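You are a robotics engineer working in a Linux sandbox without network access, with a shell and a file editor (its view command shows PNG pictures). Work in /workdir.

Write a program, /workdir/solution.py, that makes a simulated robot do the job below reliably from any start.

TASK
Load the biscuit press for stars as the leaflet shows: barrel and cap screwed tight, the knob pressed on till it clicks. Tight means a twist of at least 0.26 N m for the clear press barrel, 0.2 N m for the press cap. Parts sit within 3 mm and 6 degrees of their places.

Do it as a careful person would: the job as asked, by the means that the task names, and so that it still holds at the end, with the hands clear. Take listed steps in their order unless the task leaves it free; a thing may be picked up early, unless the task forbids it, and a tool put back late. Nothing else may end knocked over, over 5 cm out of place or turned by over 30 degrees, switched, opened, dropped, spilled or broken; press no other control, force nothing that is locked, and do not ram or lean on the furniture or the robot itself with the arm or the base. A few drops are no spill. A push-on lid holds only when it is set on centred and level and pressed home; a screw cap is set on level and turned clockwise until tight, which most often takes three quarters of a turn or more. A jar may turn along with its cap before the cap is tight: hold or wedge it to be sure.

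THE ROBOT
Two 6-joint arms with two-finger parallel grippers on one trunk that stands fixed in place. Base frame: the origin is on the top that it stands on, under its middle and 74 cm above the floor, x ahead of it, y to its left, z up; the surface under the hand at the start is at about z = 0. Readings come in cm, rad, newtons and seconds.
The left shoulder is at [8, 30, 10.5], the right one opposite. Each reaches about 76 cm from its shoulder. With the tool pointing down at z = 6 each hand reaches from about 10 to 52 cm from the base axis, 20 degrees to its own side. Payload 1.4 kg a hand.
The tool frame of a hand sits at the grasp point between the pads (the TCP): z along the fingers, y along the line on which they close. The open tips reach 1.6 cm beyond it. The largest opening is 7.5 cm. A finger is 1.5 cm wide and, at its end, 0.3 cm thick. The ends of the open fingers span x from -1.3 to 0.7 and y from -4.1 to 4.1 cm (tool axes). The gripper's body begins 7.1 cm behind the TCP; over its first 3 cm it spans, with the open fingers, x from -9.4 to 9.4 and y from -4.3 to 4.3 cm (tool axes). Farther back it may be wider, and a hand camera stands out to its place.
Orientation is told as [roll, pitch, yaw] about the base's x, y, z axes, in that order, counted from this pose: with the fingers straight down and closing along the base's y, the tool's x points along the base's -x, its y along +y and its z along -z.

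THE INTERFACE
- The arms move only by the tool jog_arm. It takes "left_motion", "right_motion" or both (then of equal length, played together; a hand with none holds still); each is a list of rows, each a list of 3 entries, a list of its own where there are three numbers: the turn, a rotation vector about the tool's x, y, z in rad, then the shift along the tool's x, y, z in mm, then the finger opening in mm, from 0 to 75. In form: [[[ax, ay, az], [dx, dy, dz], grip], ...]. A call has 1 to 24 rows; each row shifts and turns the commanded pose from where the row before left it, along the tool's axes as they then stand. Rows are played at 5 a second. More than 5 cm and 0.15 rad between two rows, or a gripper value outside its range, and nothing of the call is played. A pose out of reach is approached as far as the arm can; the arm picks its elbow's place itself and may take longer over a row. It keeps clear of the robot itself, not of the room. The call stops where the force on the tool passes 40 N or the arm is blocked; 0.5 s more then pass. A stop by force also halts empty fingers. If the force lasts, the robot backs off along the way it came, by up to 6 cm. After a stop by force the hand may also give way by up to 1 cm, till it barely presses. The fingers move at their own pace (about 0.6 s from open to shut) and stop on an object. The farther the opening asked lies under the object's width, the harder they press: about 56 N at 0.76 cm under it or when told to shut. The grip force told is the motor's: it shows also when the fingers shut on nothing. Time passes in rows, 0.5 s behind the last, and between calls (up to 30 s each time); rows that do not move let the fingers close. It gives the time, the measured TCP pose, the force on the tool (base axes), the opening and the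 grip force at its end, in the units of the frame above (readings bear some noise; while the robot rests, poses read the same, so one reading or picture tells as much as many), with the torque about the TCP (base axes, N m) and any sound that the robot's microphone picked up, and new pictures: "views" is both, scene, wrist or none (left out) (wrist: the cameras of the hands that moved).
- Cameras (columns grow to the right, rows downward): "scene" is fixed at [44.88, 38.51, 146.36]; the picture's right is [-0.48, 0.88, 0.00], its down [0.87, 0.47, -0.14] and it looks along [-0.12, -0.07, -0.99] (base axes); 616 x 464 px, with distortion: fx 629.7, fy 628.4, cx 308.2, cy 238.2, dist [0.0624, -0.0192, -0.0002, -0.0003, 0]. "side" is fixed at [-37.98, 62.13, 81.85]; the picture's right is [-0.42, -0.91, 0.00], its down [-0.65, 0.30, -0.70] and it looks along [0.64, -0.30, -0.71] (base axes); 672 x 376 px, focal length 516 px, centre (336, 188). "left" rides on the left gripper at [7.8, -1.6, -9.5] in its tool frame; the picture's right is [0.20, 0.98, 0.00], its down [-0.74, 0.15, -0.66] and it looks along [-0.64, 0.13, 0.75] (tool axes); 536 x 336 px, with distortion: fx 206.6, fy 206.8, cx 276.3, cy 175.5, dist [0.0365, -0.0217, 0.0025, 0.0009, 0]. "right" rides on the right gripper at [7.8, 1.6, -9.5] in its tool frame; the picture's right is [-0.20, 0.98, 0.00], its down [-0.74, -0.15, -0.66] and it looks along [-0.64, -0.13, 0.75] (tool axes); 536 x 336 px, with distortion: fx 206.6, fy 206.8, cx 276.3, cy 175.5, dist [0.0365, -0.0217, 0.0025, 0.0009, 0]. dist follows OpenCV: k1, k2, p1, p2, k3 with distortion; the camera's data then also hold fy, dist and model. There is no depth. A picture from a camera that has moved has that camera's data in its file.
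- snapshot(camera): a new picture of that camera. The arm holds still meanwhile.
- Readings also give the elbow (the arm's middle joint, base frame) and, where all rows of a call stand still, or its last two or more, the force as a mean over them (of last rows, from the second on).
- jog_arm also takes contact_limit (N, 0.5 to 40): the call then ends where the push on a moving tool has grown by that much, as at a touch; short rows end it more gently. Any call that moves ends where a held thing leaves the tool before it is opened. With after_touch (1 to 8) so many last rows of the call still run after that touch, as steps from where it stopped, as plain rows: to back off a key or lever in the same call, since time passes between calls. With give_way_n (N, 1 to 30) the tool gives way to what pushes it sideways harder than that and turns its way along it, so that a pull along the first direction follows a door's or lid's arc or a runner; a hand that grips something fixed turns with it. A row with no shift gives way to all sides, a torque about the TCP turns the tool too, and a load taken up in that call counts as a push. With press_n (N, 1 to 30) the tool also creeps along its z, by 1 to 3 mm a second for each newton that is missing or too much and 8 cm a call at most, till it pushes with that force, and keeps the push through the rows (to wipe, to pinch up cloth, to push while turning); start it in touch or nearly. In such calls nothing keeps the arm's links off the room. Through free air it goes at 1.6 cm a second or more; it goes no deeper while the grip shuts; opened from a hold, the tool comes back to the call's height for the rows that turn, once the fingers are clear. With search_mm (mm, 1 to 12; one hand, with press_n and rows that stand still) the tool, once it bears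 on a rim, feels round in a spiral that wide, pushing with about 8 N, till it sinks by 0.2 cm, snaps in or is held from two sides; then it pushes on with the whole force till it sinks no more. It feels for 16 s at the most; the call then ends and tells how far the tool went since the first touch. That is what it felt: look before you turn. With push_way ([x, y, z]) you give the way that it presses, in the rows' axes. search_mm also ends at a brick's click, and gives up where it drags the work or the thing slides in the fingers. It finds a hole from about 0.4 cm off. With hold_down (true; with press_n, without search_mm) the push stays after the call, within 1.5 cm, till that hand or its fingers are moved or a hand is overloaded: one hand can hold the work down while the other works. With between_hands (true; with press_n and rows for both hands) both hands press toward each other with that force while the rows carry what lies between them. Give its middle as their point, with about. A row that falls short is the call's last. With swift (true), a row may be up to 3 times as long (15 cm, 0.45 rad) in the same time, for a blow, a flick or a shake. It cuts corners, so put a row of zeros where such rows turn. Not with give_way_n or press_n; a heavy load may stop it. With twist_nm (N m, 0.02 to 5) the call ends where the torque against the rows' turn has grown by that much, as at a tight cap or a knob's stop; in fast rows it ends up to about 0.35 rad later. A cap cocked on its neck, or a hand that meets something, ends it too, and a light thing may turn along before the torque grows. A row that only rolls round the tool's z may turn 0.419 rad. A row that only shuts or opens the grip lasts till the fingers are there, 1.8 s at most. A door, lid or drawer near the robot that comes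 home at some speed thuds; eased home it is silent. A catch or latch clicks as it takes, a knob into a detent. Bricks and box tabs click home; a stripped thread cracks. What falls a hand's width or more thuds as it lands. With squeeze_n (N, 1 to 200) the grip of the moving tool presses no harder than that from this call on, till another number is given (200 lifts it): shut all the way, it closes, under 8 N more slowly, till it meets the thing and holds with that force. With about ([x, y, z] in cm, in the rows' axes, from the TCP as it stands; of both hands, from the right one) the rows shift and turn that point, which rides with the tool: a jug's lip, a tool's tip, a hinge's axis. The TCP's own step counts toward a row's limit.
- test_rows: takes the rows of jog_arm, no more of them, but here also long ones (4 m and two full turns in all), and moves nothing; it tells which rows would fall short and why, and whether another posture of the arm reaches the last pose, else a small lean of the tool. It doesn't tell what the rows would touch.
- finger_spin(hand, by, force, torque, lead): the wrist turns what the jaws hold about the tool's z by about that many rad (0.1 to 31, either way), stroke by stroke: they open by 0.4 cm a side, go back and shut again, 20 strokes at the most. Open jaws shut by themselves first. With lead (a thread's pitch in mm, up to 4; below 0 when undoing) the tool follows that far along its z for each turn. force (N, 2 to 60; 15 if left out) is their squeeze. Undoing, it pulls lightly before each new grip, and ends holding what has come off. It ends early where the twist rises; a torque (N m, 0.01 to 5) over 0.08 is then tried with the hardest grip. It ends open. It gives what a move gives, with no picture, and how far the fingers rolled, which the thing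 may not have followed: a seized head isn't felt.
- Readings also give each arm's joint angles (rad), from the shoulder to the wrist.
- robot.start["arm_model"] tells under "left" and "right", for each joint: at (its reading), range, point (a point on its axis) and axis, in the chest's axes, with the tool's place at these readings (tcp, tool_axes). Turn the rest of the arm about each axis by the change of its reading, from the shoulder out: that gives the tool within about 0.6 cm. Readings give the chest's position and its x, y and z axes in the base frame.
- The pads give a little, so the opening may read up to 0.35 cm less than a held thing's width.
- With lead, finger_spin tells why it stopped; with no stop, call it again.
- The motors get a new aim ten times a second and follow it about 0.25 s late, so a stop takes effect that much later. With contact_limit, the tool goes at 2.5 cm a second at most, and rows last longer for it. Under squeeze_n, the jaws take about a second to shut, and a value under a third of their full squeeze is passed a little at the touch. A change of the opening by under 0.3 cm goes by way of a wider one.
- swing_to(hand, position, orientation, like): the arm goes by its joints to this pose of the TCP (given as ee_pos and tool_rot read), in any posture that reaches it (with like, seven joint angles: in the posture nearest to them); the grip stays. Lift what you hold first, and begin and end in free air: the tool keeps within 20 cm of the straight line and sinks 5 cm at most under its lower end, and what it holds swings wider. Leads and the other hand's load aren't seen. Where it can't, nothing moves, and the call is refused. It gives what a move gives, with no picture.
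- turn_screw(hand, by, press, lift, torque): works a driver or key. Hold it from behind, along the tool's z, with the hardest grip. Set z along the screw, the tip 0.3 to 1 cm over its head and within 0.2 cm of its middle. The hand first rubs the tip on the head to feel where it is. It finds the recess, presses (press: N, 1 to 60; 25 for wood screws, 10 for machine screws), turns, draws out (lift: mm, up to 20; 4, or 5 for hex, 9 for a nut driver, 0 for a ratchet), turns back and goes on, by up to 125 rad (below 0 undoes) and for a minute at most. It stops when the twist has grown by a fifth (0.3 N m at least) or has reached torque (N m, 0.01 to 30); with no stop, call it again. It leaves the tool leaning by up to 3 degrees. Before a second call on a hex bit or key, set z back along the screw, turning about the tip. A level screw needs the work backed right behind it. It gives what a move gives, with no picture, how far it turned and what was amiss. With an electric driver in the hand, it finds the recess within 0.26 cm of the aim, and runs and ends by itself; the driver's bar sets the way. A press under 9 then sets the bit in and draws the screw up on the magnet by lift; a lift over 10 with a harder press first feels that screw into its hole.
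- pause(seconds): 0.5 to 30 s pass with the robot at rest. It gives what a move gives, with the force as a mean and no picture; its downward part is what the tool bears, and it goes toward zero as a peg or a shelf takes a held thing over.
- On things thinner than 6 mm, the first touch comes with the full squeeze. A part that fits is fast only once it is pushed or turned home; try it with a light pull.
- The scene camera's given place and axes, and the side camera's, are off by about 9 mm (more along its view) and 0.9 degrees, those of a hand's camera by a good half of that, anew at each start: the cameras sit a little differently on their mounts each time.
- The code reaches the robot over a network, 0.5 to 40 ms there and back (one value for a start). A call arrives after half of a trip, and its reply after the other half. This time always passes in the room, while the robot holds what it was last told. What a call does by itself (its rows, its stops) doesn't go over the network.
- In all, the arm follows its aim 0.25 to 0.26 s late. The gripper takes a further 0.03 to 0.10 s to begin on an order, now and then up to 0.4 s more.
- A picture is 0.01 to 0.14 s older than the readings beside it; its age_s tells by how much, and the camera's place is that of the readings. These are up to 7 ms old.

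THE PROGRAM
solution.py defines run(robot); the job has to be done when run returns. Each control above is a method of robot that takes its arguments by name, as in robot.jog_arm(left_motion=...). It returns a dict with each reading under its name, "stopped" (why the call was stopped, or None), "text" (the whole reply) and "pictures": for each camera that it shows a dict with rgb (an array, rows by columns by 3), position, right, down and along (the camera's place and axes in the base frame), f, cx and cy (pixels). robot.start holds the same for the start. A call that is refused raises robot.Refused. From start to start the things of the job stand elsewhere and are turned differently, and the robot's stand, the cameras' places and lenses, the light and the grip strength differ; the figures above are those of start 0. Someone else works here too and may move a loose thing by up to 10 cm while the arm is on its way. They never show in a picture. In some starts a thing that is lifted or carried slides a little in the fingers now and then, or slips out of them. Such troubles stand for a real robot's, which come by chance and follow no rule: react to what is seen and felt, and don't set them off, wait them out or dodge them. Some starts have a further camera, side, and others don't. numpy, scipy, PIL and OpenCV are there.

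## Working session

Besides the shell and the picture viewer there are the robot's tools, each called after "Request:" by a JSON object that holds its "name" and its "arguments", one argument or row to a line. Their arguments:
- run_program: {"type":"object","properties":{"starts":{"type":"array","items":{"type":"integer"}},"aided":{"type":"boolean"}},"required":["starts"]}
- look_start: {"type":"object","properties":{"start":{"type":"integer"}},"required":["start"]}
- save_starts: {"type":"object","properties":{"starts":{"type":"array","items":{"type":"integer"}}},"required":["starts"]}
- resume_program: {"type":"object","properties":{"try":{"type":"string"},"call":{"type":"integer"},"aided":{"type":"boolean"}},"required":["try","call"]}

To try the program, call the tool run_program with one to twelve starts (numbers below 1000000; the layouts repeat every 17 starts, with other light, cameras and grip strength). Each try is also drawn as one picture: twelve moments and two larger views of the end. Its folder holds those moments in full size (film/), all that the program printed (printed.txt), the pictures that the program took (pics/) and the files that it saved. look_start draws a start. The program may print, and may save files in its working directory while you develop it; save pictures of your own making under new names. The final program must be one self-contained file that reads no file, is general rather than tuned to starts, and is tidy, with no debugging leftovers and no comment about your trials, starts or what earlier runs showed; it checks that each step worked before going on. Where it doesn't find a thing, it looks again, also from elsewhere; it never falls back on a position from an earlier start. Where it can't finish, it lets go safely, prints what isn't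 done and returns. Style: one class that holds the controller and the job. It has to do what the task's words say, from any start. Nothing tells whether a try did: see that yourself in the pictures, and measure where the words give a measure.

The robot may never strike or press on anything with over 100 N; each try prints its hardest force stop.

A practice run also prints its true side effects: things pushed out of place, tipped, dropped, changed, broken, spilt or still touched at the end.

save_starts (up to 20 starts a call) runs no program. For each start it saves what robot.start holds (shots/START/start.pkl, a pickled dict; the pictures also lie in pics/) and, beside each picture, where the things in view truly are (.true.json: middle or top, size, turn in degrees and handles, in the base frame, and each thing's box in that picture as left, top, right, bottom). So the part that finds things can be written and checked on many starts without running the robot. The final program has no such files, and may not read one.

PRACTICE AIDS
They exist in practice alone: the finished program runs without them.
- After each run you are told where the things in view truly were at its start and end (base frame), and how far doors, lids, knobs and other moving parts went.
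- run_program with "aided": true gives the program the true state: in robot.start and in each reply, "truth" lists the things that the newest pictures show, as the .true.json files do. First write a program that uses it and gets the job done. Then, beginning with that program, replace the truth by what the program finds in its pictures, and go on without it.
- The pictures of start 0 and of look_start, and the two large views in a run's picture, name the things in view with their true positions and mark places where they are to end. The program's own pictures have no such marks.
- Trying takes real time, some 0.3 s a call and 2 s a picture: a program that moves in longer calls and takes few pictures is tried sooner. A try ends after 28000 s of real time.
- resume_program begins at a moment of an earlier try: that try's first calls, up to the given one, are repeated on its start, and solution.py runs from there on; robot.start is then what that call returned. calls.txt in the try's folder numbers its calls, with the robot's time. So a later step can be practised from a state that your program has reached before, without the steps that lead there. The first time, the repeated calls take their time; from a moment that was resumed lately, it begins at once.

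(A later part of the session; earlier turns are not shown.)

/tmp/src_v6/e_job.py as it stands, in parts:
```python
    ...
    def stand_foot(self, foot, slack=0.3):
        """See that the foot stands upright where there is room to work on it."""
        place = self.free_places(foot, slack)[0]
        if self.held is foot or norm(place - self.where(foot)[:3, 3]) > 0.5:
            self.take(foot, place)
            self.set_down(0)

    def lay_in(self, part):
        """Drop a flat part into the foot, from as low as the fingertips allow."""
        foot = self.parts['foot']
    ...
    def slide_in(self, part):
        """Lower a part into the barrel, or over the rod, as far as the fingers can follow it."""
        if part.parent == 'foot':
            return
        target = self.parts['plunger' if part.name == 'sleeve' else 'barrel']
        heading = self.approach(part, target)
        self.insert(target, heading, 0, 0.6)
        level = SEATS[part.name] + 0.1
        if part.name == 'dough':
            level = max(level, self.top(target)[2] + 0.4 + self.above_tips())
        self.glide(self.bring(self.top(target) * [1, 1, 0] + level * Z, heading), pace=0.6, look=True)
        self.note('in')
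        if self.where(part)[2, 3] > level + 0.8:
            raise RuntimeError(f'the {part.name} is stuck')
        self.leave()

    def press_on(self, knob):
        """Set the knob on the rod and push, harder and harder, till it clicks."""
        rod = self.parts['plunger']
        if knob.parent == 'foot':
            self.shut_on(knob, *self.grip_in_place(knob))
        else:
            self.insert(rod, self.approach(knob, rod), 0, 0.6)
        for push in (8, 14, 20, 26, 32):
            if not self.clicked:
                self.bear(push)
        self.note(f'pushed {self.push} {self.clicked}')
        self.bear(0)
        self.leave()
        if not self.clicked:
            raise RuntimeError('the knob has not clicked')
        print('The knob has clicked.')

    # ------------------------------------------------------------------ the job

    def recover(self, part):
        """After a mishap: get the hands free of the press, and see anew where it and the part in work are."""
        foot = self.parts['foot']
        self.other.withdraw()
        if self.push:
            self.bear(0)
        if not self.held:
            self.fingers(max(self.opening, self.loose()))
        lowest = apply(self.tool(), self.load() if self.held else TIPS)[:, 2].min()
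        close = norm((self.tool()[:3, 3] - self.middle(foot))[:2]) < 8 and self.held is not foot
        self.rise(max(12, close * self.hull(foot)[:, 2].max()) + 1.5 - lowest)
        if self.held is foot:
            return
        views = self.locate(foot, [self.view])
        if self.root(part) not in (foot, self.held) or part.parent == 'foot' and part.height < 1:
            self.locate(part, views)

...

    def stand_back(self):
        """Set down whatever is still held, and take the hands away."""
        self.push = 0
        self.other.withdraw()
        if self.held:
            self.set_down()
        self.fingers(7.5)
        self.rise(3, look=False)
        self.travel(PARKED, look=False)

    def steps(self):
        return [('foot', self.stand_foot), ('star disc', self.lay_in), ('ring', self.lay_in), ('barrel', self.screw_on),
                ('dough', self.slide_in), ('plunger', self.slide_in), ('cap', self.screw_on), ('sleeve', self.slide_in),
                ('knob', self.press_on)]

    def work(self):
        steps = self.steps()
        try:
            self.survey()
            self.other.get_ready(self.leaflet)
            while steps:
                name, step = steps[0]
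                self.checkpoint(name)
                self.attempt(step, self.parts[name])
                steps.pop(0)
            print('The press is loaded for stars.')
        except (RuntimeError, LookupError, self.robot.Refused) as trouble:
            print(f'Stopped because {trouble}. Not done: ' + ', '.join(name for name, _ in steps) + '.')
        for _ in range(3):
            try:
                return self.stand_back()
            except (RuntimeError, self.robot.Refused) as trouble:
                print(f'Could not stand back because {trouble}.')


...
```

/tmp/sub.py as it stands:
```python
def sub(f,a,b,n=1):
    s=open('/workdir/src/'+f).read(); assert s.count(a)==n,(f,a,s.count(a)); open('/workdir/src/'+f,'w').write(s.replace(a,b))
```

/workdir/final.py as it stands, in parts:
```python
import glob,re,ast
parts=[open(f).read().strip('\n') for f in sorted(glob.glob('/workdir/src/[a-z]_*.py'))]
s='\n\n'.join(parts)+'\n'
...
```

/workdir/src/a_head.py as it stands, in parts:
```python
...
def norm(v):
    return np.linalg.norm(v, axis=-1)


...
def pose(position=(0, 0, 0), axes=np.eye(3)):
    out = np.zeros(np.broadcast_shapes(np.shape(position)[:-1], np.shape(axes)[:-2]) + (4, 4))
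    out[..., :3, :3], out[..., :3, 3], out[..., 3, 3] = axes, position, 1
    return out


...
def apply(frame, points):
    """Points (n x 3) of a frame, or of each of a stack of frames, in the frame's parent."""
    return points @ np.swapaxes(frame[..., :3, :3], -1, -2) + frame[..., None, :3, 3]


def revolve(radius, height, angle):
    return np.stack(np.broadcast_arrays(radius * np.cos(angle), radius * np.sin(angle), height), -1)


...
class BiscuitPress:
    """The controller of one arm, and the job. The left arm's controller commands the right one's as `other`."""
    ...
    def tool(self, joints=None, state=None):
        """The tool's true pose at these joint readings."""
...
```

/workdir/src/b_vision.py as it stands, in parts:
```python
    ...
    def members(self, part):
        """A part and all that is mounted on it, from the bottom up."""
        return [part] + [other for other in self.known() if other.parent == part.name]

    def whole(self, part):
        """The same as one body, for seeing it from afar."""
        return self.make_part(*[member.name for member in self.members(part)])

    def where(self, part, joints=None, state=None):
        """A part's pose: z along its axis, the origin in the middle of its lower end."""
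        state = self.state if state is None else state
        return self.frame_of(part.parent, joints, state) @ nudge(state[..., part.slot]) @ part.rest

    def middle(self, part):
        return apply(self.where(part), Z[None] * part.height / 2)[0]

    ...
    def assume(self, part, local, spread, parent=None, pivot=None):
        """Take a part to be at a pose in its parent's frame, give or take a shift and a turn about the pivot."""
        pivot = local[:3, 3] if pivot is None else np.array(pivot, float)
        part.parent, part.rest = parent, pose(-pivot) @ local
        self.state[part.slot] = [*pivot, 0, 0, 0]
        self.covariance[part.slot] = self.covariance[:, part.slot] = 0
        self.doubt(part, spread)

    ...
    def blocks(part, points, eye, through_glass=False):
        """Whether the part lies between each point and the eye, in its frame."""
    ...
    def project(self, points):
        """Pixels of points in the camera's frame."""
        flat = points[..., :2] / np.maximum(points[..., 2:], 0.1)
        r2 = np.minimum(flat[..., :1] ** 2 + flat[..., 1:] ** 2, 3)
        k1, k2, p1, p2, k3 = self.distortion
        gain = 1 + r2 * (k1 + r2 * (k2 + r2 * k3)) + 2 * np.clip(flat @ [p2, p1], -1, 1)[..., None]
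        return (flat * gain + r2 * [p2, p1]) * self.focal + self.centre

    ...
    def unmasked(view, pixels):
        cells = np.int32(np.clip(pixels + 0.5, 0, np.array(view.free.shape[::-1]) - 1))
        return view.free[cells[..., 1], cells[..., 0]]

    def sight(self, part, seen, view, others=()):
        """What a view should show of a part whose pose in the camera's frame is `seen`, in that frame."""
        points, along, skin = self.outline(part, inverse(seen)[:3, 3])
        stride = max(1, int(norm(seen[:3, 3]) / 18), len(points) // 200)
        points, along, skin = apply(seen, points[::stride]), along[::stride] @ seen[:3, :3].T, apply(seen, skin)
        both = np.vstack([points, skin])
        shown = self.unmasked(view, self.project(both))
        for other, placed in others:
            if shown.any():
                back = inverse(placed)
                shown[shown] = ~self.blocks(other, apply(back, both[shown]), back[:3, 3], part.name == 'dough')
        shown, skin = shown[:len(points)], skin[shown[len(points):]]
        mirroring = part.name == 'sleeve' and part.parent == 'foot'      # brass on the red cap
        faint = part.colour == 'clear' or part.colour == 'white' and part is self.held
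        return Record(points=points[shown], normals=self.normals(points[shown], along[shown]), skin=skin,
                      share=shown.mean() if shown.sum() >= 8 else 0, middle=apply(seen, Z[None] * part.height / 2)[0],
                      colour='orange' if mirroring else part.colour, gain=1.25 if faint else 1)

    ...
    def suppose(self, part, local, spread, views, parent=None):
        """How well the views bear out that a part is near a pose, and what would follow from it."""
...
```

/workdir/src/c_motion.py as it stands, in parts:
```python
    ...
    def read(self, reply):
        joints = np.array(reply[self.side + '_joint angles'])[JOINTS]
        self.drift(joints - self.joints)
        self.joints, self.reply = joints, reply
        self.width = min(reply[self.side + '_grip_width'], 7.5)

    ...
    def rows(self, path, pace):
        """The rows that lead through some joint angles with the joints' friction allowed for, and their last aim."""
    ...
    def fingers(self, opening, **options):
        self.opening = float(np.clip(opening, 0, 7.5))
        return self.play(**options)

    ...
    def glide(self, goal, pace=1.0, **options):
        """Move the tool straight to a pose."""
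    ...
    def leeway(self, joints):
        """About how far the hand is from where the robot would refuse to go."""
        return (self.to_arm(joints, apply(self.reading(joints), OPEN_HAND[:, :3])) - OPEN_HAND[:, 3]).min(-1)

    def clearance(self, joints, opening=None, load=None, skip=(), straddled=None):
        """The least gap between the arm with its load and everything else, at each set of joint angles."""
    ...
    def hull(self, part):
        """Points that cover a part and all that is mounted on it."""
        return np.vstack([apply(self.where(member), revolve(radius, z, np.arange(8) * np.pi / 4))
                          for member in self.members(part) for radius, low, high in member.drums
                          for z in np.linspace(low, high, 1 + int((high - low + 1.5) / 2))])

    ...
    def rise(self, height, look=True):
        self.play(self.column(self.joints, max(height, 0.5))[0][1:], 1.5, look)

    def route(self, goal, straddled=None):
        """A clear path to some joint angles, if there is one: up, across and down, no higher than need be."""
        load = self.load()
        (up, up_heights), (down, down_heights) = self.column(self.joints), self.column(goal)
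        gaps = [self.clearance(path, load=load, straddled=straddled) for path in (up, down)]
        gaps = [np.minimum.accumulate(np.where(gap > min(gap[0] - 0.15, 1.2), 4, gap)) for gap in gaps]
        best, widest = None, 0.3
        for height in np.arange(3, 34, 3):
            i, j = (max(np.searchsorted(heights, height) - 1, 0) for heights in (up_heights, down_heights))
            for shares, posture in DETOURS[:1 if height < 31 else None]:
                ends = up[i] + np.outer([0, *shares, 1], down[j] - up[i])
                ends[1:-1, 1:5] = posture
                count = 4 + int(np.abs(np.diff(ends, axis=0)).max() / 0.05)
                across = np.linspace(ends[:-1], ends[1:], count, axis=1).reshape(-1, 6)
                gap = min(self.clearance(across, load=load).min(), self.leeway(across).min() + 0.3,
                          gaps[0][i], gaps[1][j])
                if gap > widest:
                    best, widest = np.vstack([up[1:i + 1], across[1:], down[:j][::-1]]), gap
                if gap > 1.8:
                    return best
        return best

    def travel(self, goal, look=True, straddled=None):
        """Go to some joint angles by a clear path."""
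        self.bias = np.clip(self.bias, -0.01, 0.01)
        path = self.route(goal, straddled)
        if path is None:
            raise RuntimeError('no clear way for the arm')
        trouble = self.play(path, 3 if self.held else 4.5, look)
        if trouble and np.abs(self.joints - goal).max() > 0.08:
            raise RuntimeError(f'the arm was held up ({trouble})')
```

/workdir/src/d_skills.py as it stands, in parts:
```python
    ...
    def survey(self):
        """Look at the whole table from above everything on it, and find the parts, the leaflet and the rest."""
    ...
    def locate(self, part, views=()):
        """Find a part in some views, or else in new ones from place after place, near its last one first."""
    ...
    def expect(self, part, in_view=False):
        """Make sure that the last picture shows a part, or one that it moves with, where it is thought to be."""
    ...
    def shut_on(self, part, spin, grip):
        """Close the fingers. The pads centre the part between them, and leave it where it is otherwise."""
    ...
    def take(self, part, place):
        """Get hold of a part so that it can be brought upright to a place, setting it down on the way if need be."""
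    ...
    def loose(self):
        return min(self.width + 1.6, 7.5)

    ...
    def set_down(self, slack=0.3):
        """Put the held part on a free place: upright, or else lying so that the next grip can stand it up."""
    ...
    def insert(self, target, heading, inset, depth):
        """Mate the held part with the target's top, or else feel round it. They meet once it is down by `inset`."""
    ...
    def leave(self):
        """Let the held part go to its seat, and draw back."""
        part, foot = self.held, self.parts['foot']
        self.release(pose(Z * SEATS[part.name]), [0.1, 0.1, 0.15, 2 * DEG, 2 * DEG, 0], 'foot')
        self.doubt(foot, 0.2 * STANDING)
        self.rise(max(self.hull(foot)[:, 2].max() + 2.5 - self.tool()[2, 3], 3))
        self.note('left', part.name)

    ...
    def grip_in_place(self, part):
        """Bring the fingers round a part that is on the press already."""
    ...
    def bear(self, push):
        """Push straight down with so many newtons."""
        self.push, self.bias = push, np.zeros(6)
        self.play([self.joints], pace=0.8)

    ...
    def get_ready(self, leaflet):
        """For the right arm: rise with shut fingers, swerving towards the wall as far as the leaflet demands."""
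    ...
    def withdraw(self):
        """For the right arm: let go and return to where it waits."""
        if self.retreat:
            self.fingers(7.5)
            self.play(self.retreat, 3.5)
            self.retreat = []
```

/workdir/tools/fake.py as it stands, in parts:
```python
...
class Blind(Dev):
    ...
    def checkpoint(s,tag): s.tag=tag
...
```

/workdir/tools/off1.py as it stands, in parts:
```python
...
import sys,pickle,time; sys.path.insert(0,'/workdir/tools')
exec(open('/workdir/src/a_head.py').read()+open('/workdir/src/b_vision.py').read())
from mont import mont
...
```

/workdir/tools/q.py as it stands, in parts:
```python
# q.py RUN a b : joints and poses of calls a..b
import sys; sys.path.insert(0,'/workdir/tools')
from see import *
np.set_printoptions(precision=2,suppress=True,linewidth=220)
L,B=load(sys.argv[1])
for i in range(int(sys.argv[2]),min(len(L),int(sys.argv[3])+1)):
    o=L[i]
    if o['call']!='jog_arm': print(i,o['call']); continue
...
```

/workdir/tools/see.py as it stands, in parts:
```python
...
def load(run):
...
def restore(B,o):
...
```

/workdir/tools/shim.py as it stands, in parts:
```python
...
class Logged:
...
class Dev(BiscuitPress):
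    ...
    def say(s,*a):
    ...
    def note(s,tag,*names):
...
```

View /workdir/out/m.png

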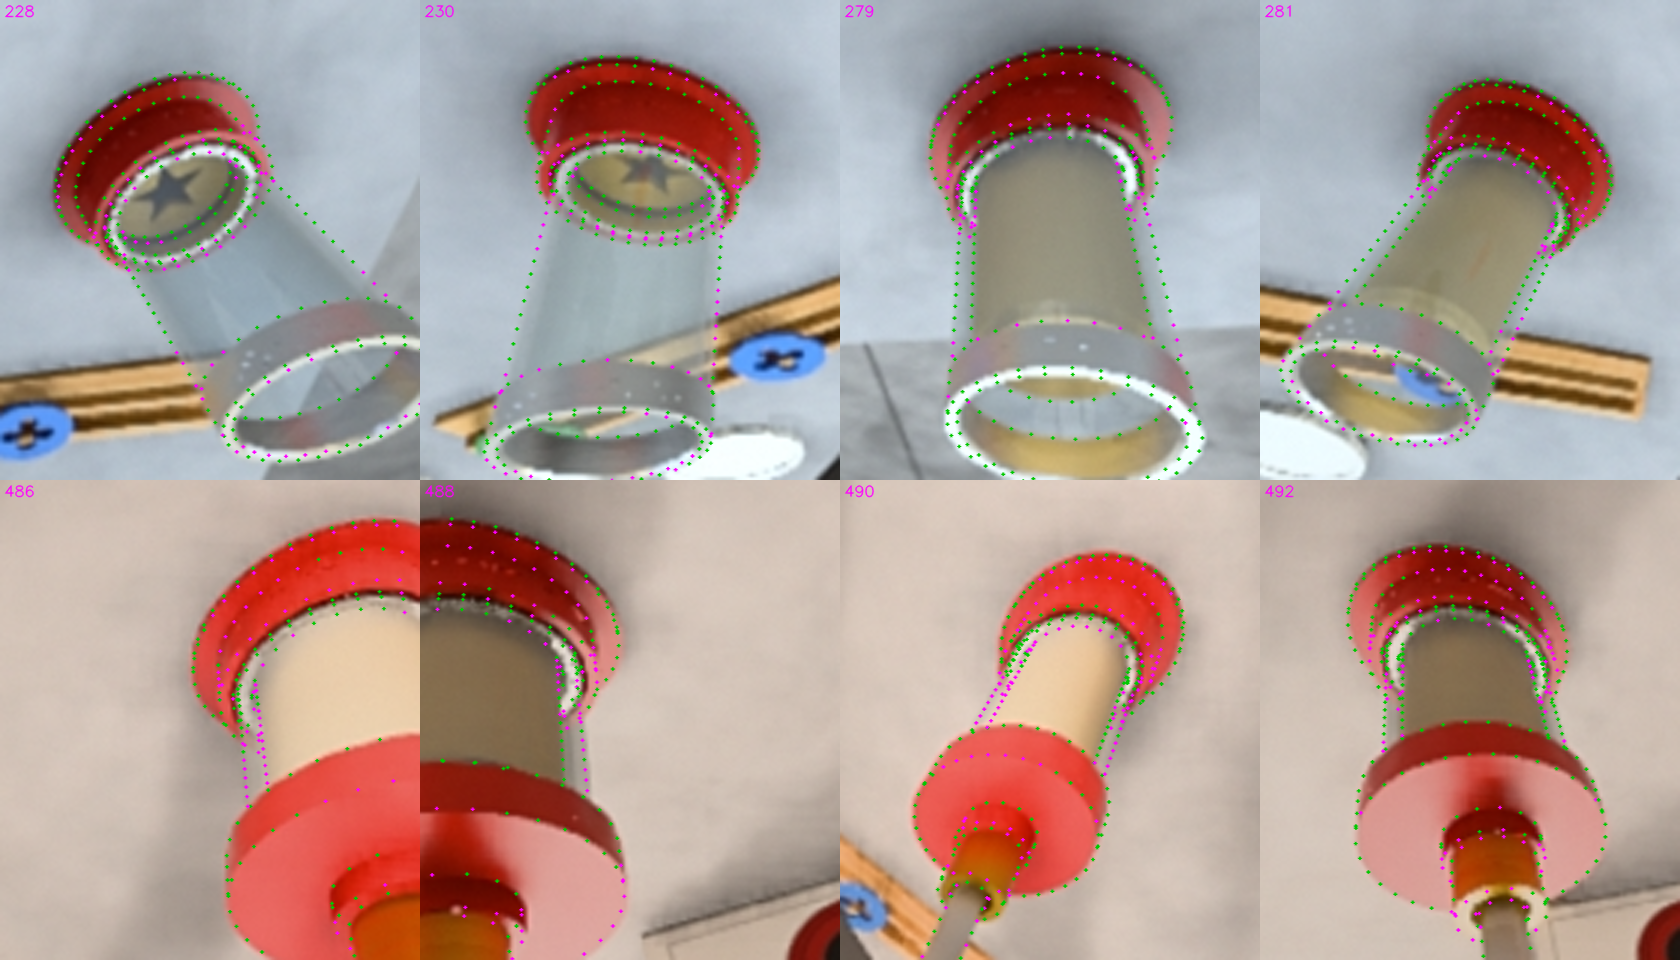

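```bash
cd /workdir && python3 - <<'EOF'
exec(open('/tmp/sub.py').read())
V='b_vision.py'
sub(V,'''        shown = self.unmasked(view, self.project(both))
        for other, placed in others:
            if shown.any():
                back = inverse(placed)
                shown[shown] = ~self.blocks(other, apply(back, both[shown]), back[:3, 3], part.name == 'dough')
        shown, skin = shown[:len(points)], skin[shown[len(points):]]
        mirroring = part.name == 'sleeve' and part.parent == 'foot'      # brass on the red cap
        faint = part.colour == 'clear' or part.colour == 'white' and part is self.held
''','''        shown = self.unmasked(view, self.project(both))
        in_glass = part.name == 'dough' and part.parent == 'foot' and not self.parts['dough'].done
        for other, placed in others:
            if shown.any():
                back = inverse(placed)
                shown[shown] = ~self.blocks(other, apply(back, both[shown]), back[:3, 3], in_glass)
        shown, skin = shown[:len(points)], skin[shown[len(points):]]
        mirroring = part.name == 'sleeve' and part.parent == 'foot'      # brass on the red cap
        faint = in_glass or 'barrel' in part.names or part.name == 'plunger' and part.parent is not None
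''')
EOF
cat > tools/seat.py <<'EOF'
# seat.py RUN: evidence of the seat hypotheses in all left views, against whether the part is really seated
import sys,time; sys.path.insert(0,'/workdir/tools')
from see import *
BiscuitPress.note=lambda s,*a:None
run=sys.argv[1]; L,B=load(run); R={}
for i,o in enumerate(L):
    if not('snap' in o and o['snap']['side']=='left' and 'left' in (o.get('pictures') or {})): continue
    P=o['snap']['parts']
    if P.get('barrel',(0,0))[1]!='foot' or any(v[1]=='hand' for v in P.values()): continue
    A,v,rgb=restore(B,o); A.covariance=np.diag(np.r_[ARM_SPREAD*np.r_[[0.03]*6,[1]*6,[0.03]*24],np.zeros(6*len(PARTS))]**2)
    top=A.members(A.parts['foot'])[-1].name
    if top in('barrel','cap') and v.width<6 and v.width>4.5: continue
    for n,yes in {'barrel':[('dough',0)],'dough':[('dough',1),('plunger',0)],'plunger':[('plunger',1)],'cap':[('sleeve',0)],'sleeve':[('sleeve',1),('knob',0)],'knob':[('knob',1)]}[top]:
        f=A.suppose(A.whole(A.parts[n]),pose(Z*(SEATS[n]+0.3)),[0.1,0.1,0.4,0.02,0.02,0],[v],'foot')
        if f.score>0: R.setdefault((n,yes),[]).append(f.score)
print(run[5:],' | '.join(f"{n}{'+' if y else '-'} "+' '.join('%.0f'%(100*x) for x in (sorted(s)[::-1][:6])) for (n,y),s in R.items()))
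EOF
./par.sh tools/seat.py runs/036_start206 runs/036_start212 runs/036_start205 runs/036_start207 runs/034_start10 runs/034_start11 runs/034_start12 runs/034_start13
```

```text
036_start206 dough- 12 10 9 9 9 8 | dough+ 54 42 41 41 40 39 | plunger- 12 12 11 11 11 9
036_start212 dough- 28 28 24 24 22 22 | dough+ 71 71 67 55 51 | plunger- 11 8 8 8 5 | plunger+ 55 | sleeve- 1 0 | sleeve+ 56 54 50 44 41 34 | knob+ 68
036_start205 dough- 24 22 21 21 19 18 | dough+ 56 | plunger- 8 | plunger+ 51 | sleeve+ 45 | knob+ 67
036_start207 dough- 11 10 10 9 8 5 | dough+ 46 | plunger- 9 | plunger+ 52 | sleeve+ 52 | knob- 2 | knob+ 62
034_start11 dough- 12 11 11 9 9 9 | plunger- 22 | plunger+ 56 | sleeve+ 49 | knob+ 70 69
034_start10 dough- 13 12 12 11 10 9 | dough+ 52 | plunger- 7 | plunger+ 60 40 40 34 | sleeve+ 52 | knob- 0 | knob+ 64 57
034_start12 dough- 17 16 15 15 15 14 | dough+ 54 50 48 44 | plunger+ 60 | sleeve+ 52 | knob+ 74 64
034_start13 dough- 27 26 24 20 20 18 | dough+ 55 | plunger- 6 | plunger+ 65 | sleeve+ 50 | knob- 1 | knob+ 59 51
```

```bash
cd /workdir && python3 - <<'EOF'
exec(open('/tmp/sub.py').read())
M,S,J='c_motion.py','d_skills.py','e_job.py'
sub(M,'''        self.bias = np.clip(self.bias, -0.01, 0.01)
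''','''        # In free air the arm is at its aim but for friction, whatever the robot has made of earlier rows.
        self.aim, self.bias = self.joints + np.clip(self.aim - self.joints, -FRICTION, FRICTION), np.zeros(6)
''')
sub(M,'''                gap = min(self.clearance(across, load=load).min(), self.leeway(across).min() + 0.3,''','''                gap = min(0.7 * self.clearance(across, load=load).min(), self.leeway(across).min() + 0.3,''')
sub(J,'''            self.take(foot, place)
            self.set_down(0)
''','''            self.take(foot, place)
            self.set_down(0)
        if self.where(foot)[2, 2] < 0.9:
            raise RuntimeError('the foot does not stand upright')
''')
sub(J,'''            raise RuntimeError(f'the {part.name} is stuck')
        self.leave()
''','''            raise RuntimeError(f'the {part.name} is stuck')
        self.leave()
        if self.view.shown.get(part.name, 0) < SEEN:
            raise RuntimeError(f'the {part.name} is not seen in its seat')
''')
sub(J,'''        if knob.parent == 'foot':
            self.shut_on(knob, *self.grip_in_place(knob))
''','''        if knob.parent == 'foot':
            if self.clicked:
                return
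            self.shut_on(knob, *self.grip_in_place(knob))
''')
sub(J,'''        print('The knob has clicked.')
''','''        print('The knob has clicked.')
        self.expect(knob, in_view=True)
''')
s=open('/workdir/src/'+J).read()
a=s.index('    def recover(self, part):'); b=s.index('    def stand_back(self):'); c=s.index('    def steps(self):'); d=s.index('        for _ in range(3):\n            try:\n                return self.stand_back()')
s=s[:a]+'''    def unfastened(self):
        """The parts on the press that neither a thread nor the knob holds yet."""
        members = self.members(self.parts['foot'])
        fast = [k for k, member in enumerate(members) if member.turns > 1 or member.name == 'knob' and self.clicked]
        return members[max(fast, default=0) + 1:]

    def get_clear(self):
        """Take the hands off the press, and raise the left one above everything."""
        foot = self.parts['foot']
        self.other.withdraw()
        if self.push:
            self.bear(0)
        if not self.held:
            self.fingers(max(self.opening, self.loose()))
        lowest = apply(self.tool(), self.load() if self.held else TIPS)[:, 2].min()
        close = norm((self.tool()[:3, 3] - self.middle(foot))[:2]) < 8 and self.held is not foot
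        self.rise(max(12, close * self.hull(foot)[:, 2].max()) + 1.5 - lowest)

    def recover(self, part):
        """After a mishap: see anew where the press and the part in work are, stand it up and see what is still on it."""
        foot = self.parts['foot']
        self.get_clear()
        if self.held is not foot:
            views = self.locate(foot)
            if self.where(foot)[2, 2] < 0.9:
                for member in self.unfastened():
                    member.done = False
            if part is not foot and part.parent is None:
                self.locate(part, views)
        self.stand_foot(foot, slack=1.2)
        for member in self.unfastened():
            if not member.done:
                self.locate(member)

    def pending(self):
        return [name for name in GRIPS if not self.parts[name].done]

    def assemble(self):
        """Carry out the first step that is not done till none is left, trying again after mishaps."""
        steps = {'foot': self.stand_foot, 'star disc': self.lay_in, 'ring': self.lay_in, 'barrel': self.screw_on,
                 'dough': self.slide_in, 'plunger': self.slide_in, 'cap': self.screw_on, 'sleeve': self.slide_in,
                 'knob': self.press_on}
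        upset = False
        while self.pending():
            try:
                if upset:
                    self.recover(self.busy)
                self.busy = part = self.parts[self.pending()[0]]
                self.checkpoint(part.name)
                steps[part.name](part)
                part.done, upset = True, False
            except (RuntimeError, self.robot.Refused) as trouble:
                self.note(f'FAILED {trouble}')
                self.busy.mishaps, upset = self.busy.mishaps + 1, True
                if self.busy.mishaps > 7:
                    raise
                print(f'Trying the {self.busy.name} again because {trouble}.')

'''+s[b:c]+'''    def work(self):
        try:
            self.survey()
            self.other.get_ready(self.leaflet)
            self.assemble()
            print('The press is loaded for stars.')
        except (RuntimeError, LookupError, self.robot.Refused) as trouble:
            print(f'Stopped because {trouble}. Not done: {", ".join(self.pending())}.')
'''+s[d:]
open('/workdir/src/'+J,'w').write(s)
EOF
python3 final.py; awk 'length>120{print FILENAME": "FNR}' solution.py; ./par.sh tools/fake.py 0 1 2 3 4 5 6 7 8 9 10 11 12 13 14 15 16 | cut -c1-200
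```

```text
1668 lines
solution.py: 1605
The barrel is tight, by a twist of 0.56 N m.
The cap is tight, by a twist of 0.56 N m.
The knob has clicked.
The press is loaded for stars.
1 318 129 24 471 14 [31.36 17.88] q3 0.53 fo10 st0 ri0 ba16 do55 do22 pl22 ca21 sl24 kn0 kn26 
The barrel is tight, by a twist of 0.56 N m.
The cap is tight, by a twist of 0.56 N m.
The knob has clicked.
The press is loaded for stars.
0 318 129 24 473 17 [31.36 17.88] q3 0.85 fo10 st0 ri0 ba100@5.4 ba65 ba16 do26 pl22 ca24 sl24 kn30 
The barrel is tight, by a twist of 0.56 N m.
The cap is tight, by a twist of 0.56 N m.
The knob has clicked.
The press is loaded for stars.
2 306 122 22 455 14 [31.36 17.88] q3 0.58 fo10 st0 ri0 ba16 do55 do22 pl22 ca24 sl24 kn26 
The barrel is tight, by a twist of 0.56 N m.
The cap is tight, by a twist of 0.56 N m.
The knob has clicked.
The press is loaded for stars.
3 309 122 22 464 14 [31.36 17.88] q3 0.53 st0 ri0 ba16 do30 pl22 ca0(1.1) ca24 sl0 sl24 kn26 
The barrel is tight, by a twist of 0.56 N m.
The cap is tight, by a twist of 0.56 N m.
The knob has clicked.
The press is loaded for stars.
4 299 115 20 446 12 [31.36 17.88] q3 0.71 fo10 st0 ri0 ba16 do22 pl22 ca24 sl21 kn26 
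The barrel is tight, by a twist of 0.56 N m.
The cap is tight, by a twist of 0.56 N m.
The knob has clicked.
The press is loaded for stars.
5 301 115 20 452 11 [31.36 17.88] q3 0.86 fo10 st0 ri0 ba16 do22 pl22 ca24(1.2) sl24 kn26 
The barrel is tight, by a twist of 0.56 N m.
The cap is tight, by a twist of 0.56 N m.
The knob has clicked.
The press is loaded for stars.
6 308 122 22 461 13 [31.94 31.81] q3 0.53 fo10 st0 ri0 ba16 do34 pl22 ca24 sl0 sl24 kn26 
The barrel is tight, by a twist of 0.56 N m.
The cap is tight, by a twist of 0.56 N m.
The knob has clicked.
The press is loaded for stars.
7 295 115 20 443 12 [23.99  8.55] q3 0.53 fo30 st0 ri0 ba16 do38 pl22 ca24 sl24 kn26 
The barrel is tight, by a twist of 0.56 N m.
The cap is tight, by a twist of 0.56 N m.
The knob has clicked.
The press is loaded for stars.
8 296 115 20 451 11 [31.36 17.88] q3 0.74 fo10 st0 ri0 ba16 do26 pl22 ca27 sl24 kn26 
The barrel is tight, by a twist of 0.56 N m.
The cap is tight, by a twist of 0.56 N m.
The knob has clicked.
The press is loaded for stars.
9 286 108 18 434 11 [31.36 17.88] q3 0.71 st0 ri0 ba16 do22 pl22 ca27 sl24 kn30 
The barrel is tight, by a twist of 0.56 N m.
The cap is tight, by a twist of 0.56 N m.
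The knob has clicked.
The press is loaded for stars.
10 290 110 18 436 11 [31.36 17.88] q3 0.54 st0 ri0 ba16 do26 pl22 ca24 sl24 kn26 
The barrel is tight, by a twist of 0.56 N m.
The cap is tight, by a twist of 0.56 N m.
The knob has clicked.
The press is loaded for stars.
11 298 115 20 445 12 [31.36 17.88] q3 0.53 fo10 st0 ri0 ba16 do34 pl22 ca24(1.3) sl30 kn26 
The barrel is tight, by a twist of 0.56 N m.
The cap is tight, by a twist of 0.56 N m.
The knob has clicked.
The press is loaded for stars.
12 296 115 20 437 11 [24.7  11.94] q3 0.76 fo10 st0 ri0 ba16 do26 pl22(1.3) ca27 sl24 kn26 
The barrel is tight, by a twist of 0.56 N m.
The cap is tight, by a twist of 0.56 N m.
The knob has clicked.
The press is loaded for stars.
13 299 115 20 456 12 [22.72 10.08] q3 0.75 fo10 st0 ri0 ba16 do22 pl22 ca24(1.3) sl24 kn26 
The barrel is tight, by a twist of 0.56 N m.
The cap is tight, by a twist of 0.56 N m.
The knob has clicked.
The press is loaded for stars.
14 318 129 24 472 15 [31.36 17.88] q3 0.56 fo10 st0 ri0 ba16 do45 do22 pl22 ca24 sl24 kn0 kn26 
The barrel is tight, by a twist of 0.56 N m.
The cap is tight, by a twist of 0.56 N m.
The knob has clicked.
The press is loaded for stars.
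15 299 115 20 449 12 [32.93 31.88] q3 0.52 fo10 st0 ri0 ba16 do38 pl22 ca21(1.1) sl24 kn26 
The barrel is tight, by a twist of 0.56 N m.
The cap is tight, by a twist of 0.56 N m.
The knob has clicked.
The press is loaded for stars.
16 296 115 20 452 11 [32.93 31.88] q3 0.56 fo10 st16 ri8 ba16 do38 pl22 ca27 sl24 kn26 
```

```bash
cd /workdir && python3 - <<'EOF'
exec(open('/tmp/sub.py').read())
sub('e_job.py','''"""After a mishap: see anew where the press and the part in work are, stand it up and see what is still on it."""''','''"""After a mishap: find the press and the part in work anew, stand the press up and see what is still on it."""''')
EOF
cat > exp10.py <<'EOF'
SEED=False
class Rough(Dev):
    def tighten(s):
        t=super().tighten(); n=s.busy.name
        if n=='cap' and not getattr(s,'dropped'+n,0):
            setattr(s,'dropped'+n,1); part,s.held=s.held,None; s.fingers(7.5); s.fingers(7.5)
            s.assume(part,pose(s.middle(part)*[1,1,0]),0.1*STANDING); part.lost=True
            raise RuntimeError('TEST drop of the press')
        return t
    def press_on(s,knob):
        if not getattr(s,'knocked',0):
            s.knocked=1; top=s.top(s.parts['plunger']); rng=np.random.default_rng(int(abs(top[0])*1e4)); d=revolve(1,0,rng.choice([0,30,170,200])*DEG)
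            T=s.tool(); T[:3,3]=top-3*d+4*Z; s.fingers(0.5); s.glide(T); s.glide(pose(-4.5*Z)@T); s.glide(pose(-5*Z+10*d)@T,pace=1.5); s.rise(4); s.say('TEST knock',d)
        return super().press_on(knob)
def run(robot):
    r=Logged(robot); d=Rough(r)
    try: d.work()
    except Exception: d.say(traceback.format_exc()); print(traceback.format_exc()[-300:])
    finally: pickle.dump(r.log,open('log.pkl','wb'))
EOF
./build.sh exp10.py
```

```text
(no output)
```

Request:
{"name": "run_program", "arguments": {
  "starts": [9,4,12,5],
  "aided": true
}}

```text
start 9: the program ran to its end; ended at 974 s after 629 calls; force stops 0; side effects: none; picture: runs/041_start9/film.png
truly, at the start (base frame, cm): press foot middle [27.3, 24.8, 1.6], turned -68.0 degrees; star disc middle [52.8, 18.3, 2.0], turned 180.0 degrees; sealing ring middle [52.8, 33.1, 2.0], turned 180.0 degrees; roll of chilled dough middle [42.9, 20.1, 4.5], turned 152.0 degrees; plunger middle [32.6, 11.1, 5.0], turned -121.0 degrees; brass stop sleeve middle [41.0, 11.2, 1.1], turned -69.0 degrees; clear press barrel middle [16.4, 23.6, 5.5], turned -30.0 degrees; press cap middle [32.0, 37.5, 1.4], turned 70.0 degrees; palm knob middle [3.8, 10.9, 1.7], turned -104.0 degrees; clover disc middle [52.8, 25.7, 2.0], turned 180.0 degrees; disc rest middle [52.8, 22.0, 0.9], turned 90.0 degrees; leaflet middle [42.8, -7.3, 13.3], turned 173.0 degrees; ribbon disc middle [52.8, 10.9, 2.0], turned 180.0 degrees; dough dish middle [63.0, 15.5, 0.5], turned 180.0 degrees
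truly, at the end (base frame, cm): press foot middle [30.1, 18.3, 1.6], turned 83.0 degrees; star disc middle [30.0, 18.3, 1.8], turned 32.0 degrees; sealing ring middle [30.0, 18.3, 2.2], turned -155.0 degrees; roll of chilled dough middle [30.1, 18.3, 6.5], turned -73.0 degrees; plunger middle [30.0, 18.3, 15.9], turned 52.0 degrees; brass stop sleeve middle [30.0, 18.3, 16.1], turned 46.0 degrees; clear press barrel middle [30.1, 18.3, 7.9], turned 119.0 degrees; press cap middle [30.1, 18.3, 13.6], turned -173.0 degrees; palm knob middle [30.0, 18.3, 21.0], turned -39.0 degrees; leaflet middle [42.8, -7.3, 13.3], turned 173.0 degrees
The barrel is tight, by a twist of 0.59 N m.
Trying the cap again because TEST drop of the press.
The cap is tight, by a twist of 0.66 N m.
Trying the knob again because the foot is not where it was.
Trying the knob again because the arm was held up (out of reach).
Trying the knob again because the arm was held up (out of reach).
The knob has clicked.
The press is loaded for stars.

start 4: the program ran to its end; ended at 738 s after 493 calls; force stops 0; side effects: dp cap is still touched; picture: runs/041_start4/film.png
truly, at the start (base frame, cm): press foot middle [20.4, 35.2, 1.6], turned 88.0 degrees; star disc middle [51.9, 19.1, 2.0], turned 176.0 degrees; sealing ring middle [53.0, 33.9, 2.0], turned 176.0 degrees; roll of chilled dough middle [41.5, 16.5, 4.5], turned -117.0 degrees; plunger middle [42.2, 24.7, 5.0], turned 39.0 degrees; brass stop sleeve middle [32.8, 6.6, 1.1], turned 170.0 degrees; clear press barrel middle [27.0, 13.2, 5.5], turned 164.0 degrees; press cap middle [26.8, 24.5, 1.4], turned 2.0 degrees; palm knob middle [11.4, 11.5, 1.7], turned 38.0 degrees; clover disc middle [52.5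, 26.5, 2.0], turned 176.0 degrees; disc rest middle [52.2, 22.8, 0.9], turned 86.0 degrees; leaflet middle [32.9, -9.0, 13.3], turned 177.0 degrees; ribbon disc middle [51.4, 11.8, 2.0], turned 176.0 degrees; dough dish middle [63.0, 15.5, 0.5], turned -180.0 degrees
truly, at the end (base frame, cm): press foot middle [20.5, 18.6, 7.8], turned 162.0 degrees; star disc middle [20.6, 18.8, 7.8], turned -60.0 degrees; sealing ring middle [20.9, 19.0, 7.9], turned 132.0 degrees; roll of chilled dough middle [24.1, 22.5, 8.4], turned 132.0 degrees; plunger middle [30.5, 29.5, 9.8], turned -177.0 degrees; brass stop sleeve middle [32.8, 6.6, 1.1], turned 170.0 degrees; clear press barrel middle [24.7, 23.2, 8.7], turned -37.0 degrees; press cap middle [28.5, 27.3, 9.5], turned 149.0 degrees; palm knob middle [11.4, 11.5, 1.7], turned 38.0 degrees; clover disc middle [52.5, 26.5, 2.0], turned 176.0 degrees; disc rest middle [52.2, 22.8, 0.9], turned 86.0 degrees; ribbon disc middle [51.4, 11.8, 2.0], turned 176.0 degrees; leaflet middle [32.9, -9.0, 13.3], turned 177.0 degrees; dough dish middle [63.0, 15.5, 0.5], turned -180.0 degrees
The barrel is tight, by a twist of 0.63 N m.
Trying the cap again because TEST drop of the press.
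Trying the cap again because the arm was held up (out of reach).
Trying the cap again because the arm was held up (out of reach).
Trying the cap again because the arm was held up (out of reach).
Trying the cap again because the arm was held up (out of reach).
Trying the cap again because the arm was held up (out of reach).
Trying the cap again because the arm was held up (out of reach).
Stopped because the arm was held up (out of reach). Not done: cap, sleeve, knob.
Could not stand back because the arm was held up (out of reach).
Could not stand back because the arm was held up (out of reach).
Could not stand back because the arm was held up (out of reach).

start 12: the program ran to its end; ended at 674 s after 449 calls; force stops 0; side effects: dp cap is still touched; dp star does not stay where it was left; dp seal does not stay where it was left; dp foot does not stay where it was left; picture: runs/041_start12/film.png
truly, at the start (base frame, cm): press foot middle [28.3, 36.1, 1.6], turned -152.0 degrees; star disc middle [52.6, 19.9, 2.0], turned -178.0 degrees; sealing ring middle [52.2, 34.7, 2.0], turned -178.0 degrees; roll of chilled dough middle [38.6, 6.7, 4.5], turned 25.0 degrees; plunger middle [19.3, 17.5, 5.0], turned 19.0 degrees; brass stop sleeve middle [43.3, 20.1, 1.1], turned 159.0 degrees; clear press barrel middle [29.8, 19.0, 5.5], turned 101.0 degrees; press cap middle [42.1, 36.1, 1.4], turned -44.0 degrees; palm knob middle [37.0, 22.3, 1.7], turned -93.0 degrees; clover disc middle [52.4, 27.3, 2.0], turned -178.0 degrees; disc rest middle [52.5, 23.6, 0.9], turned 92.0 degrees; leaflet middle [42.3, -10.6, 13.3], turned -180.0 degrees; ribbon disc middle [52.8, 12.5, 2.0], turned -178.0 degrees; dough dish middle [63.0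, 15.5, 0.5], turned -180.0 degrees
truly, at the end (base frame, cm): press foot middle [20.7, 18.5, 6.8], turned -30.0 degrees; star disc middle [20.8, 18.6, 6.8], turned -56.0 degrees; sealing ring middle [21.1, 18.9, 6.9], turned -54.0 degrees; roll of chilled dough middle [24.0, 22.1, 7.5], turned -37.0 degrees; plunger middle [30.8, 29.8, 9.2], turned -41.0 degrees; brass stop sleeve middle [43.3, 20.1, 1.1], turned 159.0 degrees; clear press barrel middle [24.9, 23.1, 7.8], turned -48.0 degrees; press cap middle [28.6, 27.3, 8.7], turned -53.0 degrees; palm knob middle [37.0, 22.3, 1.7], turned -93.0 degrees; clover disc middle [52.4, 27.3, 2.0], turned -178.0 degrees; disc rest middle [52.5, 23.6, 0.9], turned 92.0 degrees; ribbon disc middle [52.8, 12.5, 2.0], turned -178.0 degrees; dough dish middle [63.0, 15.5, 0.5], turned -180.0 degrees; leaflet middle [42.3, -10.6, 13.3], turned -180.0 degrees
The barrel is tight, by a twist of 0.57 N m.
Trying the cap again because TEST drop of the press.
Trying the cap again because the arm was held up (out of reach).
Trying the cap again because the arm was held up (out of reach).
Trying the cap again because the arm was held up (out of reach).
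Trying the cap again because the arm was held up (out of reach).
Trying the cap again because the arm was held up (out of reach).
Trying the cap again because the arm was held up (out of reach).
Stopped because the arm was held up (out of reach). Not done: cap, sleeve, knob.
Could not stand back because the arm was held up (out of reach).
Could not stand back because the arm was held up (out of reach).
Could not stand back because the arm was held up (out of reach).

start 5: the program ran to its end; ended at 727 s after 463 calls; force stops 0; side effects: dp cap is still touched; picture: runs/041_start5/film.png
truly, at the start (base frame, cm): press foot middle [29.1, 37.6, 1.6], turned -19.0 degrees; star disc middle [46.4, 20.7, 2.0], turned 179.0 degrees; sealing ring middle [46.5, 35.5, 2.0], turned 179.0 degrees; roll of chilled dough middle [36.1, 19.5, 4.5], turned -67.0 degrees; plunger middle [18.9, 38.1, 5.0], turned 103.0 degrees; brass stop sleeve middle [18.8, 2.3, 1.1], turned 173.0 degrees; clear press barrel middle [33.2, 27.1, 5.5], turned 100.0 degrees; press cap middle [6.1, 12.2, 1.4], turned 85.0 degrees; palm knob middle [26.3, 27.6, 1.7], turned -11.0 degrees; clover disc middle [46.4, 28.1, 2.0], turned 179.0 degrees; disc rest middle [46.4, 24.4, 0.9], turned 89.0 degrees; ribbon disc middle [46.3, 13.3, 2.0], turned 179.0 degrees; leaflet middle [45.1, -7.1, 13.3], turned -175.0 degrees; dough dish middle [63.0, 15.5, 0.5], turned -180.0 degrees
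truly, at the end (base frame, cm): press foot middle [12.2, 11.9, 7.7], turned 48.0 degrees; star disc middle [12.4, 12.0, 7.8], turned -72.0 degrees; sealing ring middle [12.8, 12.1, 7.8], turned -92.0 degrees; roll of chilled dough middle [17.3, 13.1, 8.3], turned 78.0 degrees; plunger middle [26.9, 15.1, 9.9], turned 111.0 degrees; brass stop sleeve middle [18.8, 2.3, 1.1], turned 173.0 degrees; clear press barrel middle [18.3, 13.2, 8.6], turned -104.0 degrees; press cap middle [23.8, 14.4, 9.5], turned -71.0 degrees; palm knob middle [28.0, 30.1, 1.7], turned -34.0 degrees; ribbon disc middle [46.4, 13.3, 2.0], turned -179.0 degrees; disc rest middle [46.2, 24.4, 0.9], turned 91.0 degrees; clover disc middle [46.2, 28.1, 2.0], turned -179.0 degrees; leaflet middle [45.1, -7.1, 13.3], turned -175.0 degrees; dough dish middle [63.0, 15.5, 0.5], turned -180.0 degrees
The barrel is tight, by a twist of 0.64 N m.
Trying the cap again because TEST drop of the press.
Trying the cap again because the arm was held up (out of reach).
Trying the cap again because the arm was held up (out of reach).
Trying the cap again because the arm was held up (out of reach).
Trying the cap again because the arm was held up (out of reach).
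Trying the cap again because the arm was held up (out of reach).
Trying the cap again because the arm was held up (out of reach).
Stopped because the arm was held up (out of reach). Not done: cap, sleeve, knob.
Could not stand back because the arm was held up (out of reach).
Could not stand back because the arm was held up (out of reach).
Could not stand back because the arm was held up (out of reach).
```

```bash
cd /workdir && for r in runs/041_start4 runs/041_start9; do echo "--- $r"; awk '/TEST/{p=1} p' $r/dev.txt | cut -c1-330 | head -22; done; python3 tools/q.py runs/041_start4 455 482 | cut -c1-260
```

```text
--- runs/041_start4
[410] FAILED TEST drop of the press F=[0 1 -1] w=7.5
[416] find foot 0.60 [19.98 26.64  3.17] [27.2, 21.6, 3.6]
[420] find foot 0.60 [19.94 26.7   3.17] [27.2, 21.6, 3.6]
[426] picked F=[-1 -0 -5] w=5.87 | foot [27.3 21.6 5.7] t93 d[-0.28 0.11 -0.37] t91.4
[430] put F=[-1 -1 6] w=5.87
[445] picked F=[1 1 -5] w=5.86 | foot [20.2 18.4 4.0] t89 d[0.20 -0.03 -0.11] t89.5
[448] JUMP foot 0.50 0.72 F=[-1 0 -4] w=5.86 | foot [20.5 18.7 5.9] t89 d[0.16 -0.09 -0.11] t88.8
[448] FAILED the arm was held up (out of reach) F=[-1 0 -4] w=5.86 | foot [20.5 18.7 5.9] t89 d[0.17 -0.07 -0.16] t88.6
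   test_rows: left hand would fall short: row 1, 2, 3, 4 (row 1: joint 4 at its end (1 is at the shoulder); short by 14.6 cm and 0.698 rad; another posture of the arm reaches the last pose)
   test_rows: left hand would fall short: row 1 (row 1: joint 4 at its end (1 is at the shoulder); short by 14.6 cm and 0.698 rad; another posture of the arm reaches the last pose)
[454] JUMP foot 0.51 0.71 F=[0 1 -4] w=5.86 | foot [20.5 18.7 6.1] t88 d[0.19 -0.06 -0.15] t88.1
[454] FAILED the arm was held up (out of reach) F=[0 1 -4] w=5.86 | foot [20.5 18.7 6.1] t88 d[0.41 -0.10 -0.86] t86.8
[456] JUMP foot 0.40 0.67 F=[-0 -0 -4] w=5.86 | foot [20.5 18.7 6.1] t87 d[0.41 -0.07 -0.80] t86.5
   test_rows: left hand would fall short: row 1, 2, 3, 4, 5 (row 1: joint 4 at its end (1 is at the shoulder); short by 16.3 cm and 0.733 rad; another posture of the arm reaches the last pose)
   test_rows: left hand would fall short: row 1, 2 (row 1: joint 4 at its end (1 is at the shoulder); short by 16.3 cm and 0.733 rad; another posture of the arm reaches the last pose)
[460] JUMP foot 0.32 0.65 F=[0 0 -4] w=5.86 | foot [20.6 18.7 6.3] t87 d[0.51 -0.08 -1.27] t85.2
[460] FAILED the arm was held up (out of reach) F=[0 0 -4] w=5.86 | foot [20.6 18.7 6.3] t87 d[0.52 -0.07 -1.34] t84.7
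[462] JUMP foot 0.36 0.62 F=[1 -0 -4] w=5.86 | foot [20.6 18.7 6.3] t86 d[0.47 -0.08 -1.25] t84.6
   test_rows: left hand would fall short: row 1, 2, 3 (row 1: joint 4 at its end (1 is at the shoulder); short by 16.0 cm and 0.75 rad; another posture of the arm reaches the last pose)
   test_rows: left hand would fall short: row 1, 2 (row 1: joint 4 at its end (1 is at the shoulder); short by 16.0 cm and 0.75 rad; another posture of the arm reaches the last pose)
[466] JUMP foot 0.67 0.93 F=[1 0 -4] w=5.86 | foot [20.6 18.7 6.4] t86 d[0.05 -0.25 0.61] t87.0
[466] FAILED the arm was held up (out of reach) F=[1 0 -4] w=5.86 | foot [20.6 18.7 6.4] t86 d[0.20 -0.05 -0.07] t86.4
--- runs/041_start9
[362] FAILED TEST drop of the press F=[0 0 -0] w=7.49
[366] JUMP foot 0.00 0.70 F=[-0 0 1] w=7.49 | foot [30.4 16.6 1.6] t0 d[-1.07 2.33 0.00] t0.0
[368] find foot 0.53 [30.26 16.72 10.44] [30.4, 16.6, 1.6]
== cap after call 368 t=557.4
== cap_on after call 373 t=568.1
[375] turned 1.9 F=[-1 -0 8] w=5.84
[383] turned 1.3 F=[1 -1 11] w=5.84
== cap_screwed after call 384 t=589.5
[388] stays 0.37 follows 0.55 F=[-0 1 -4] w=5.84 | foot [29.7 17.2 3.2] t2 d[0.14 -0.00 0.05] t1.3 ev0.64
[389] lifted F=[-0 1 -4] w=5.84 | cap [30.0 17.1 15.2] t2 d[0.04 0.09 0.08] t1.6 ev0.63 | foot [29.7 17.2 3.2] t2 d[0.02 0.07 -0.00] t1.6 ev0.67
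[390] there F=[-0 0 -5] w=5.84 | foot [30.1 18.6 20.3] t30 d[-0.06 0.17 0.04] t29.9 ev0.62
[395] holding F=[-0 -2 -0] w=5.91 R
[399] twists [0.35 0.47 0.86] F=[4 0 -0] w=5.84
[402] twisted F=[4 0 -0] w=5.84 | foot [29.2 19.0 19.8] t28 d[0.56 -0.27 0.61] t30.3 ev0.59
[406] put F=[1 -0 1] w=5.84
== sleeve after call 408 t=621.4
[422] picked F=[0 -1 -1] w=1.87 | slee [41.3 11.0 2.9] t0 d[0.01 0.02 0.01] t1.7 ev0.71 | foot [30.0 19.1 1.6] t0 d[-0.00 0.18 -0.00] t0.0
[424] aside F=[1 -1 0] w=1.87 | slee [32.5 18.0 25.2] t1 d[0.07 0.13 0.07] t1.2 ev0.68 | foot [30.0 19.1 1.6] t0 d[-0.02 0.18 -0.00] t0.0
[431] lined F=[-0 0 0] w=1.87 | slee [29.8 19.2 22.3] t0 d[0.04 0.14 0.09] t1.7 ev0.63 | foot [30.0 19.1 1.6] t0 d[-0.03 0.19 -0.00] t0.0
[433] down 1.31 F=[0 -1 1] w=1.87 | slee [29.8 19.2 20.7] t2 d[0.03 0.13 0.09] t0.6 ev0.65 | foot [30.0 19.1 1.6] t0 d[-0.02 0.19 -0.00] t0.0 ev0.48
[434] in F=[1 0 2] w=1.87 | slee [29.8 19.2 16.1] t1 d[0.02 0.12 0.09] t0.5 ev0.46 | foot [30.0 19.1 1.6] t0 d[-0.03 0.18 -0.00] t0.0 ev0.58
[436] left F=[-0 1 -1] w=3.47 | slee [29.8 19.2 16.1] t0 d[0.18 0.12 -0.12] t1.2 ev0.54 | foot [30.0 19.1 1.6] t0 d[-0.04 0.18 -0.01] t0.0
455 l [-0.2   0.39  1.76  1.46  1.27  0.57] [29.1 27.3  8.1] t32 w 5.86 n 9 F [-0. -0. -4.] P 
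456 snapshot
457 test_rows
458 test_rows
459 l [-0.2   0.37  1.76  1.46  1.27  0.57] [29.2 27.2  8.4] t31 w 5.86 n 17 F [ 0.  0. -4.] P 
460 snapshot
461 l [-0.2   0.37  1.77  1.46  1.27  0.57] [29.1 27.3  8.5] t31 w 5.86 n 9 F [ 1. -0. -4.] P 
462 snapshot
463 test_rows
464 test_rows
465 l [-0.2   0.36  1.77  1.46  1.27  0.57] [29.2 27.2  8.6] t31 w 5.86 n 17 F [ 1.  0. -4.] P 
466 snapshot
467 l [-0.2   0.35  1.77  1.46  1.27  0.57] [29.2 27.2  8.8] t30 w 5.86 n 9 F [ 1. -0. -5.] P 
468 snapshot
469 test_rows
470 test_rows
471 l [-0.2   0.34  1.77  1.47  1.27  0.57] [29.  27.2  9. ] t30 w 5.86 n 17 F [-0.  0. -4.] P 
472 snapshot
473 l [-0.2   0.34  1.77  1.47  1.27  0.57] [29.  27.3  9.1] t30 w 5.86 n 9 F [ 0.  0. -4.] P 
474 snapshot
475 test_rows
476 test_rows
477 l [-0.2   0.33  1.77  1.47  1.27  0.57] [29.  27.2  9.3] t30 w 5.86 n 16 F [ 2.  1. -4.] P 
478 snapshot
479 l [-0.2   0.32  1.77  1.47  1.27  0.57] [29.  27.2  9.4] t29 w 5.86 n 9 F [ 1.  0. -4.] P 
480 snapshot
481 test_rows
482 test_rows
```

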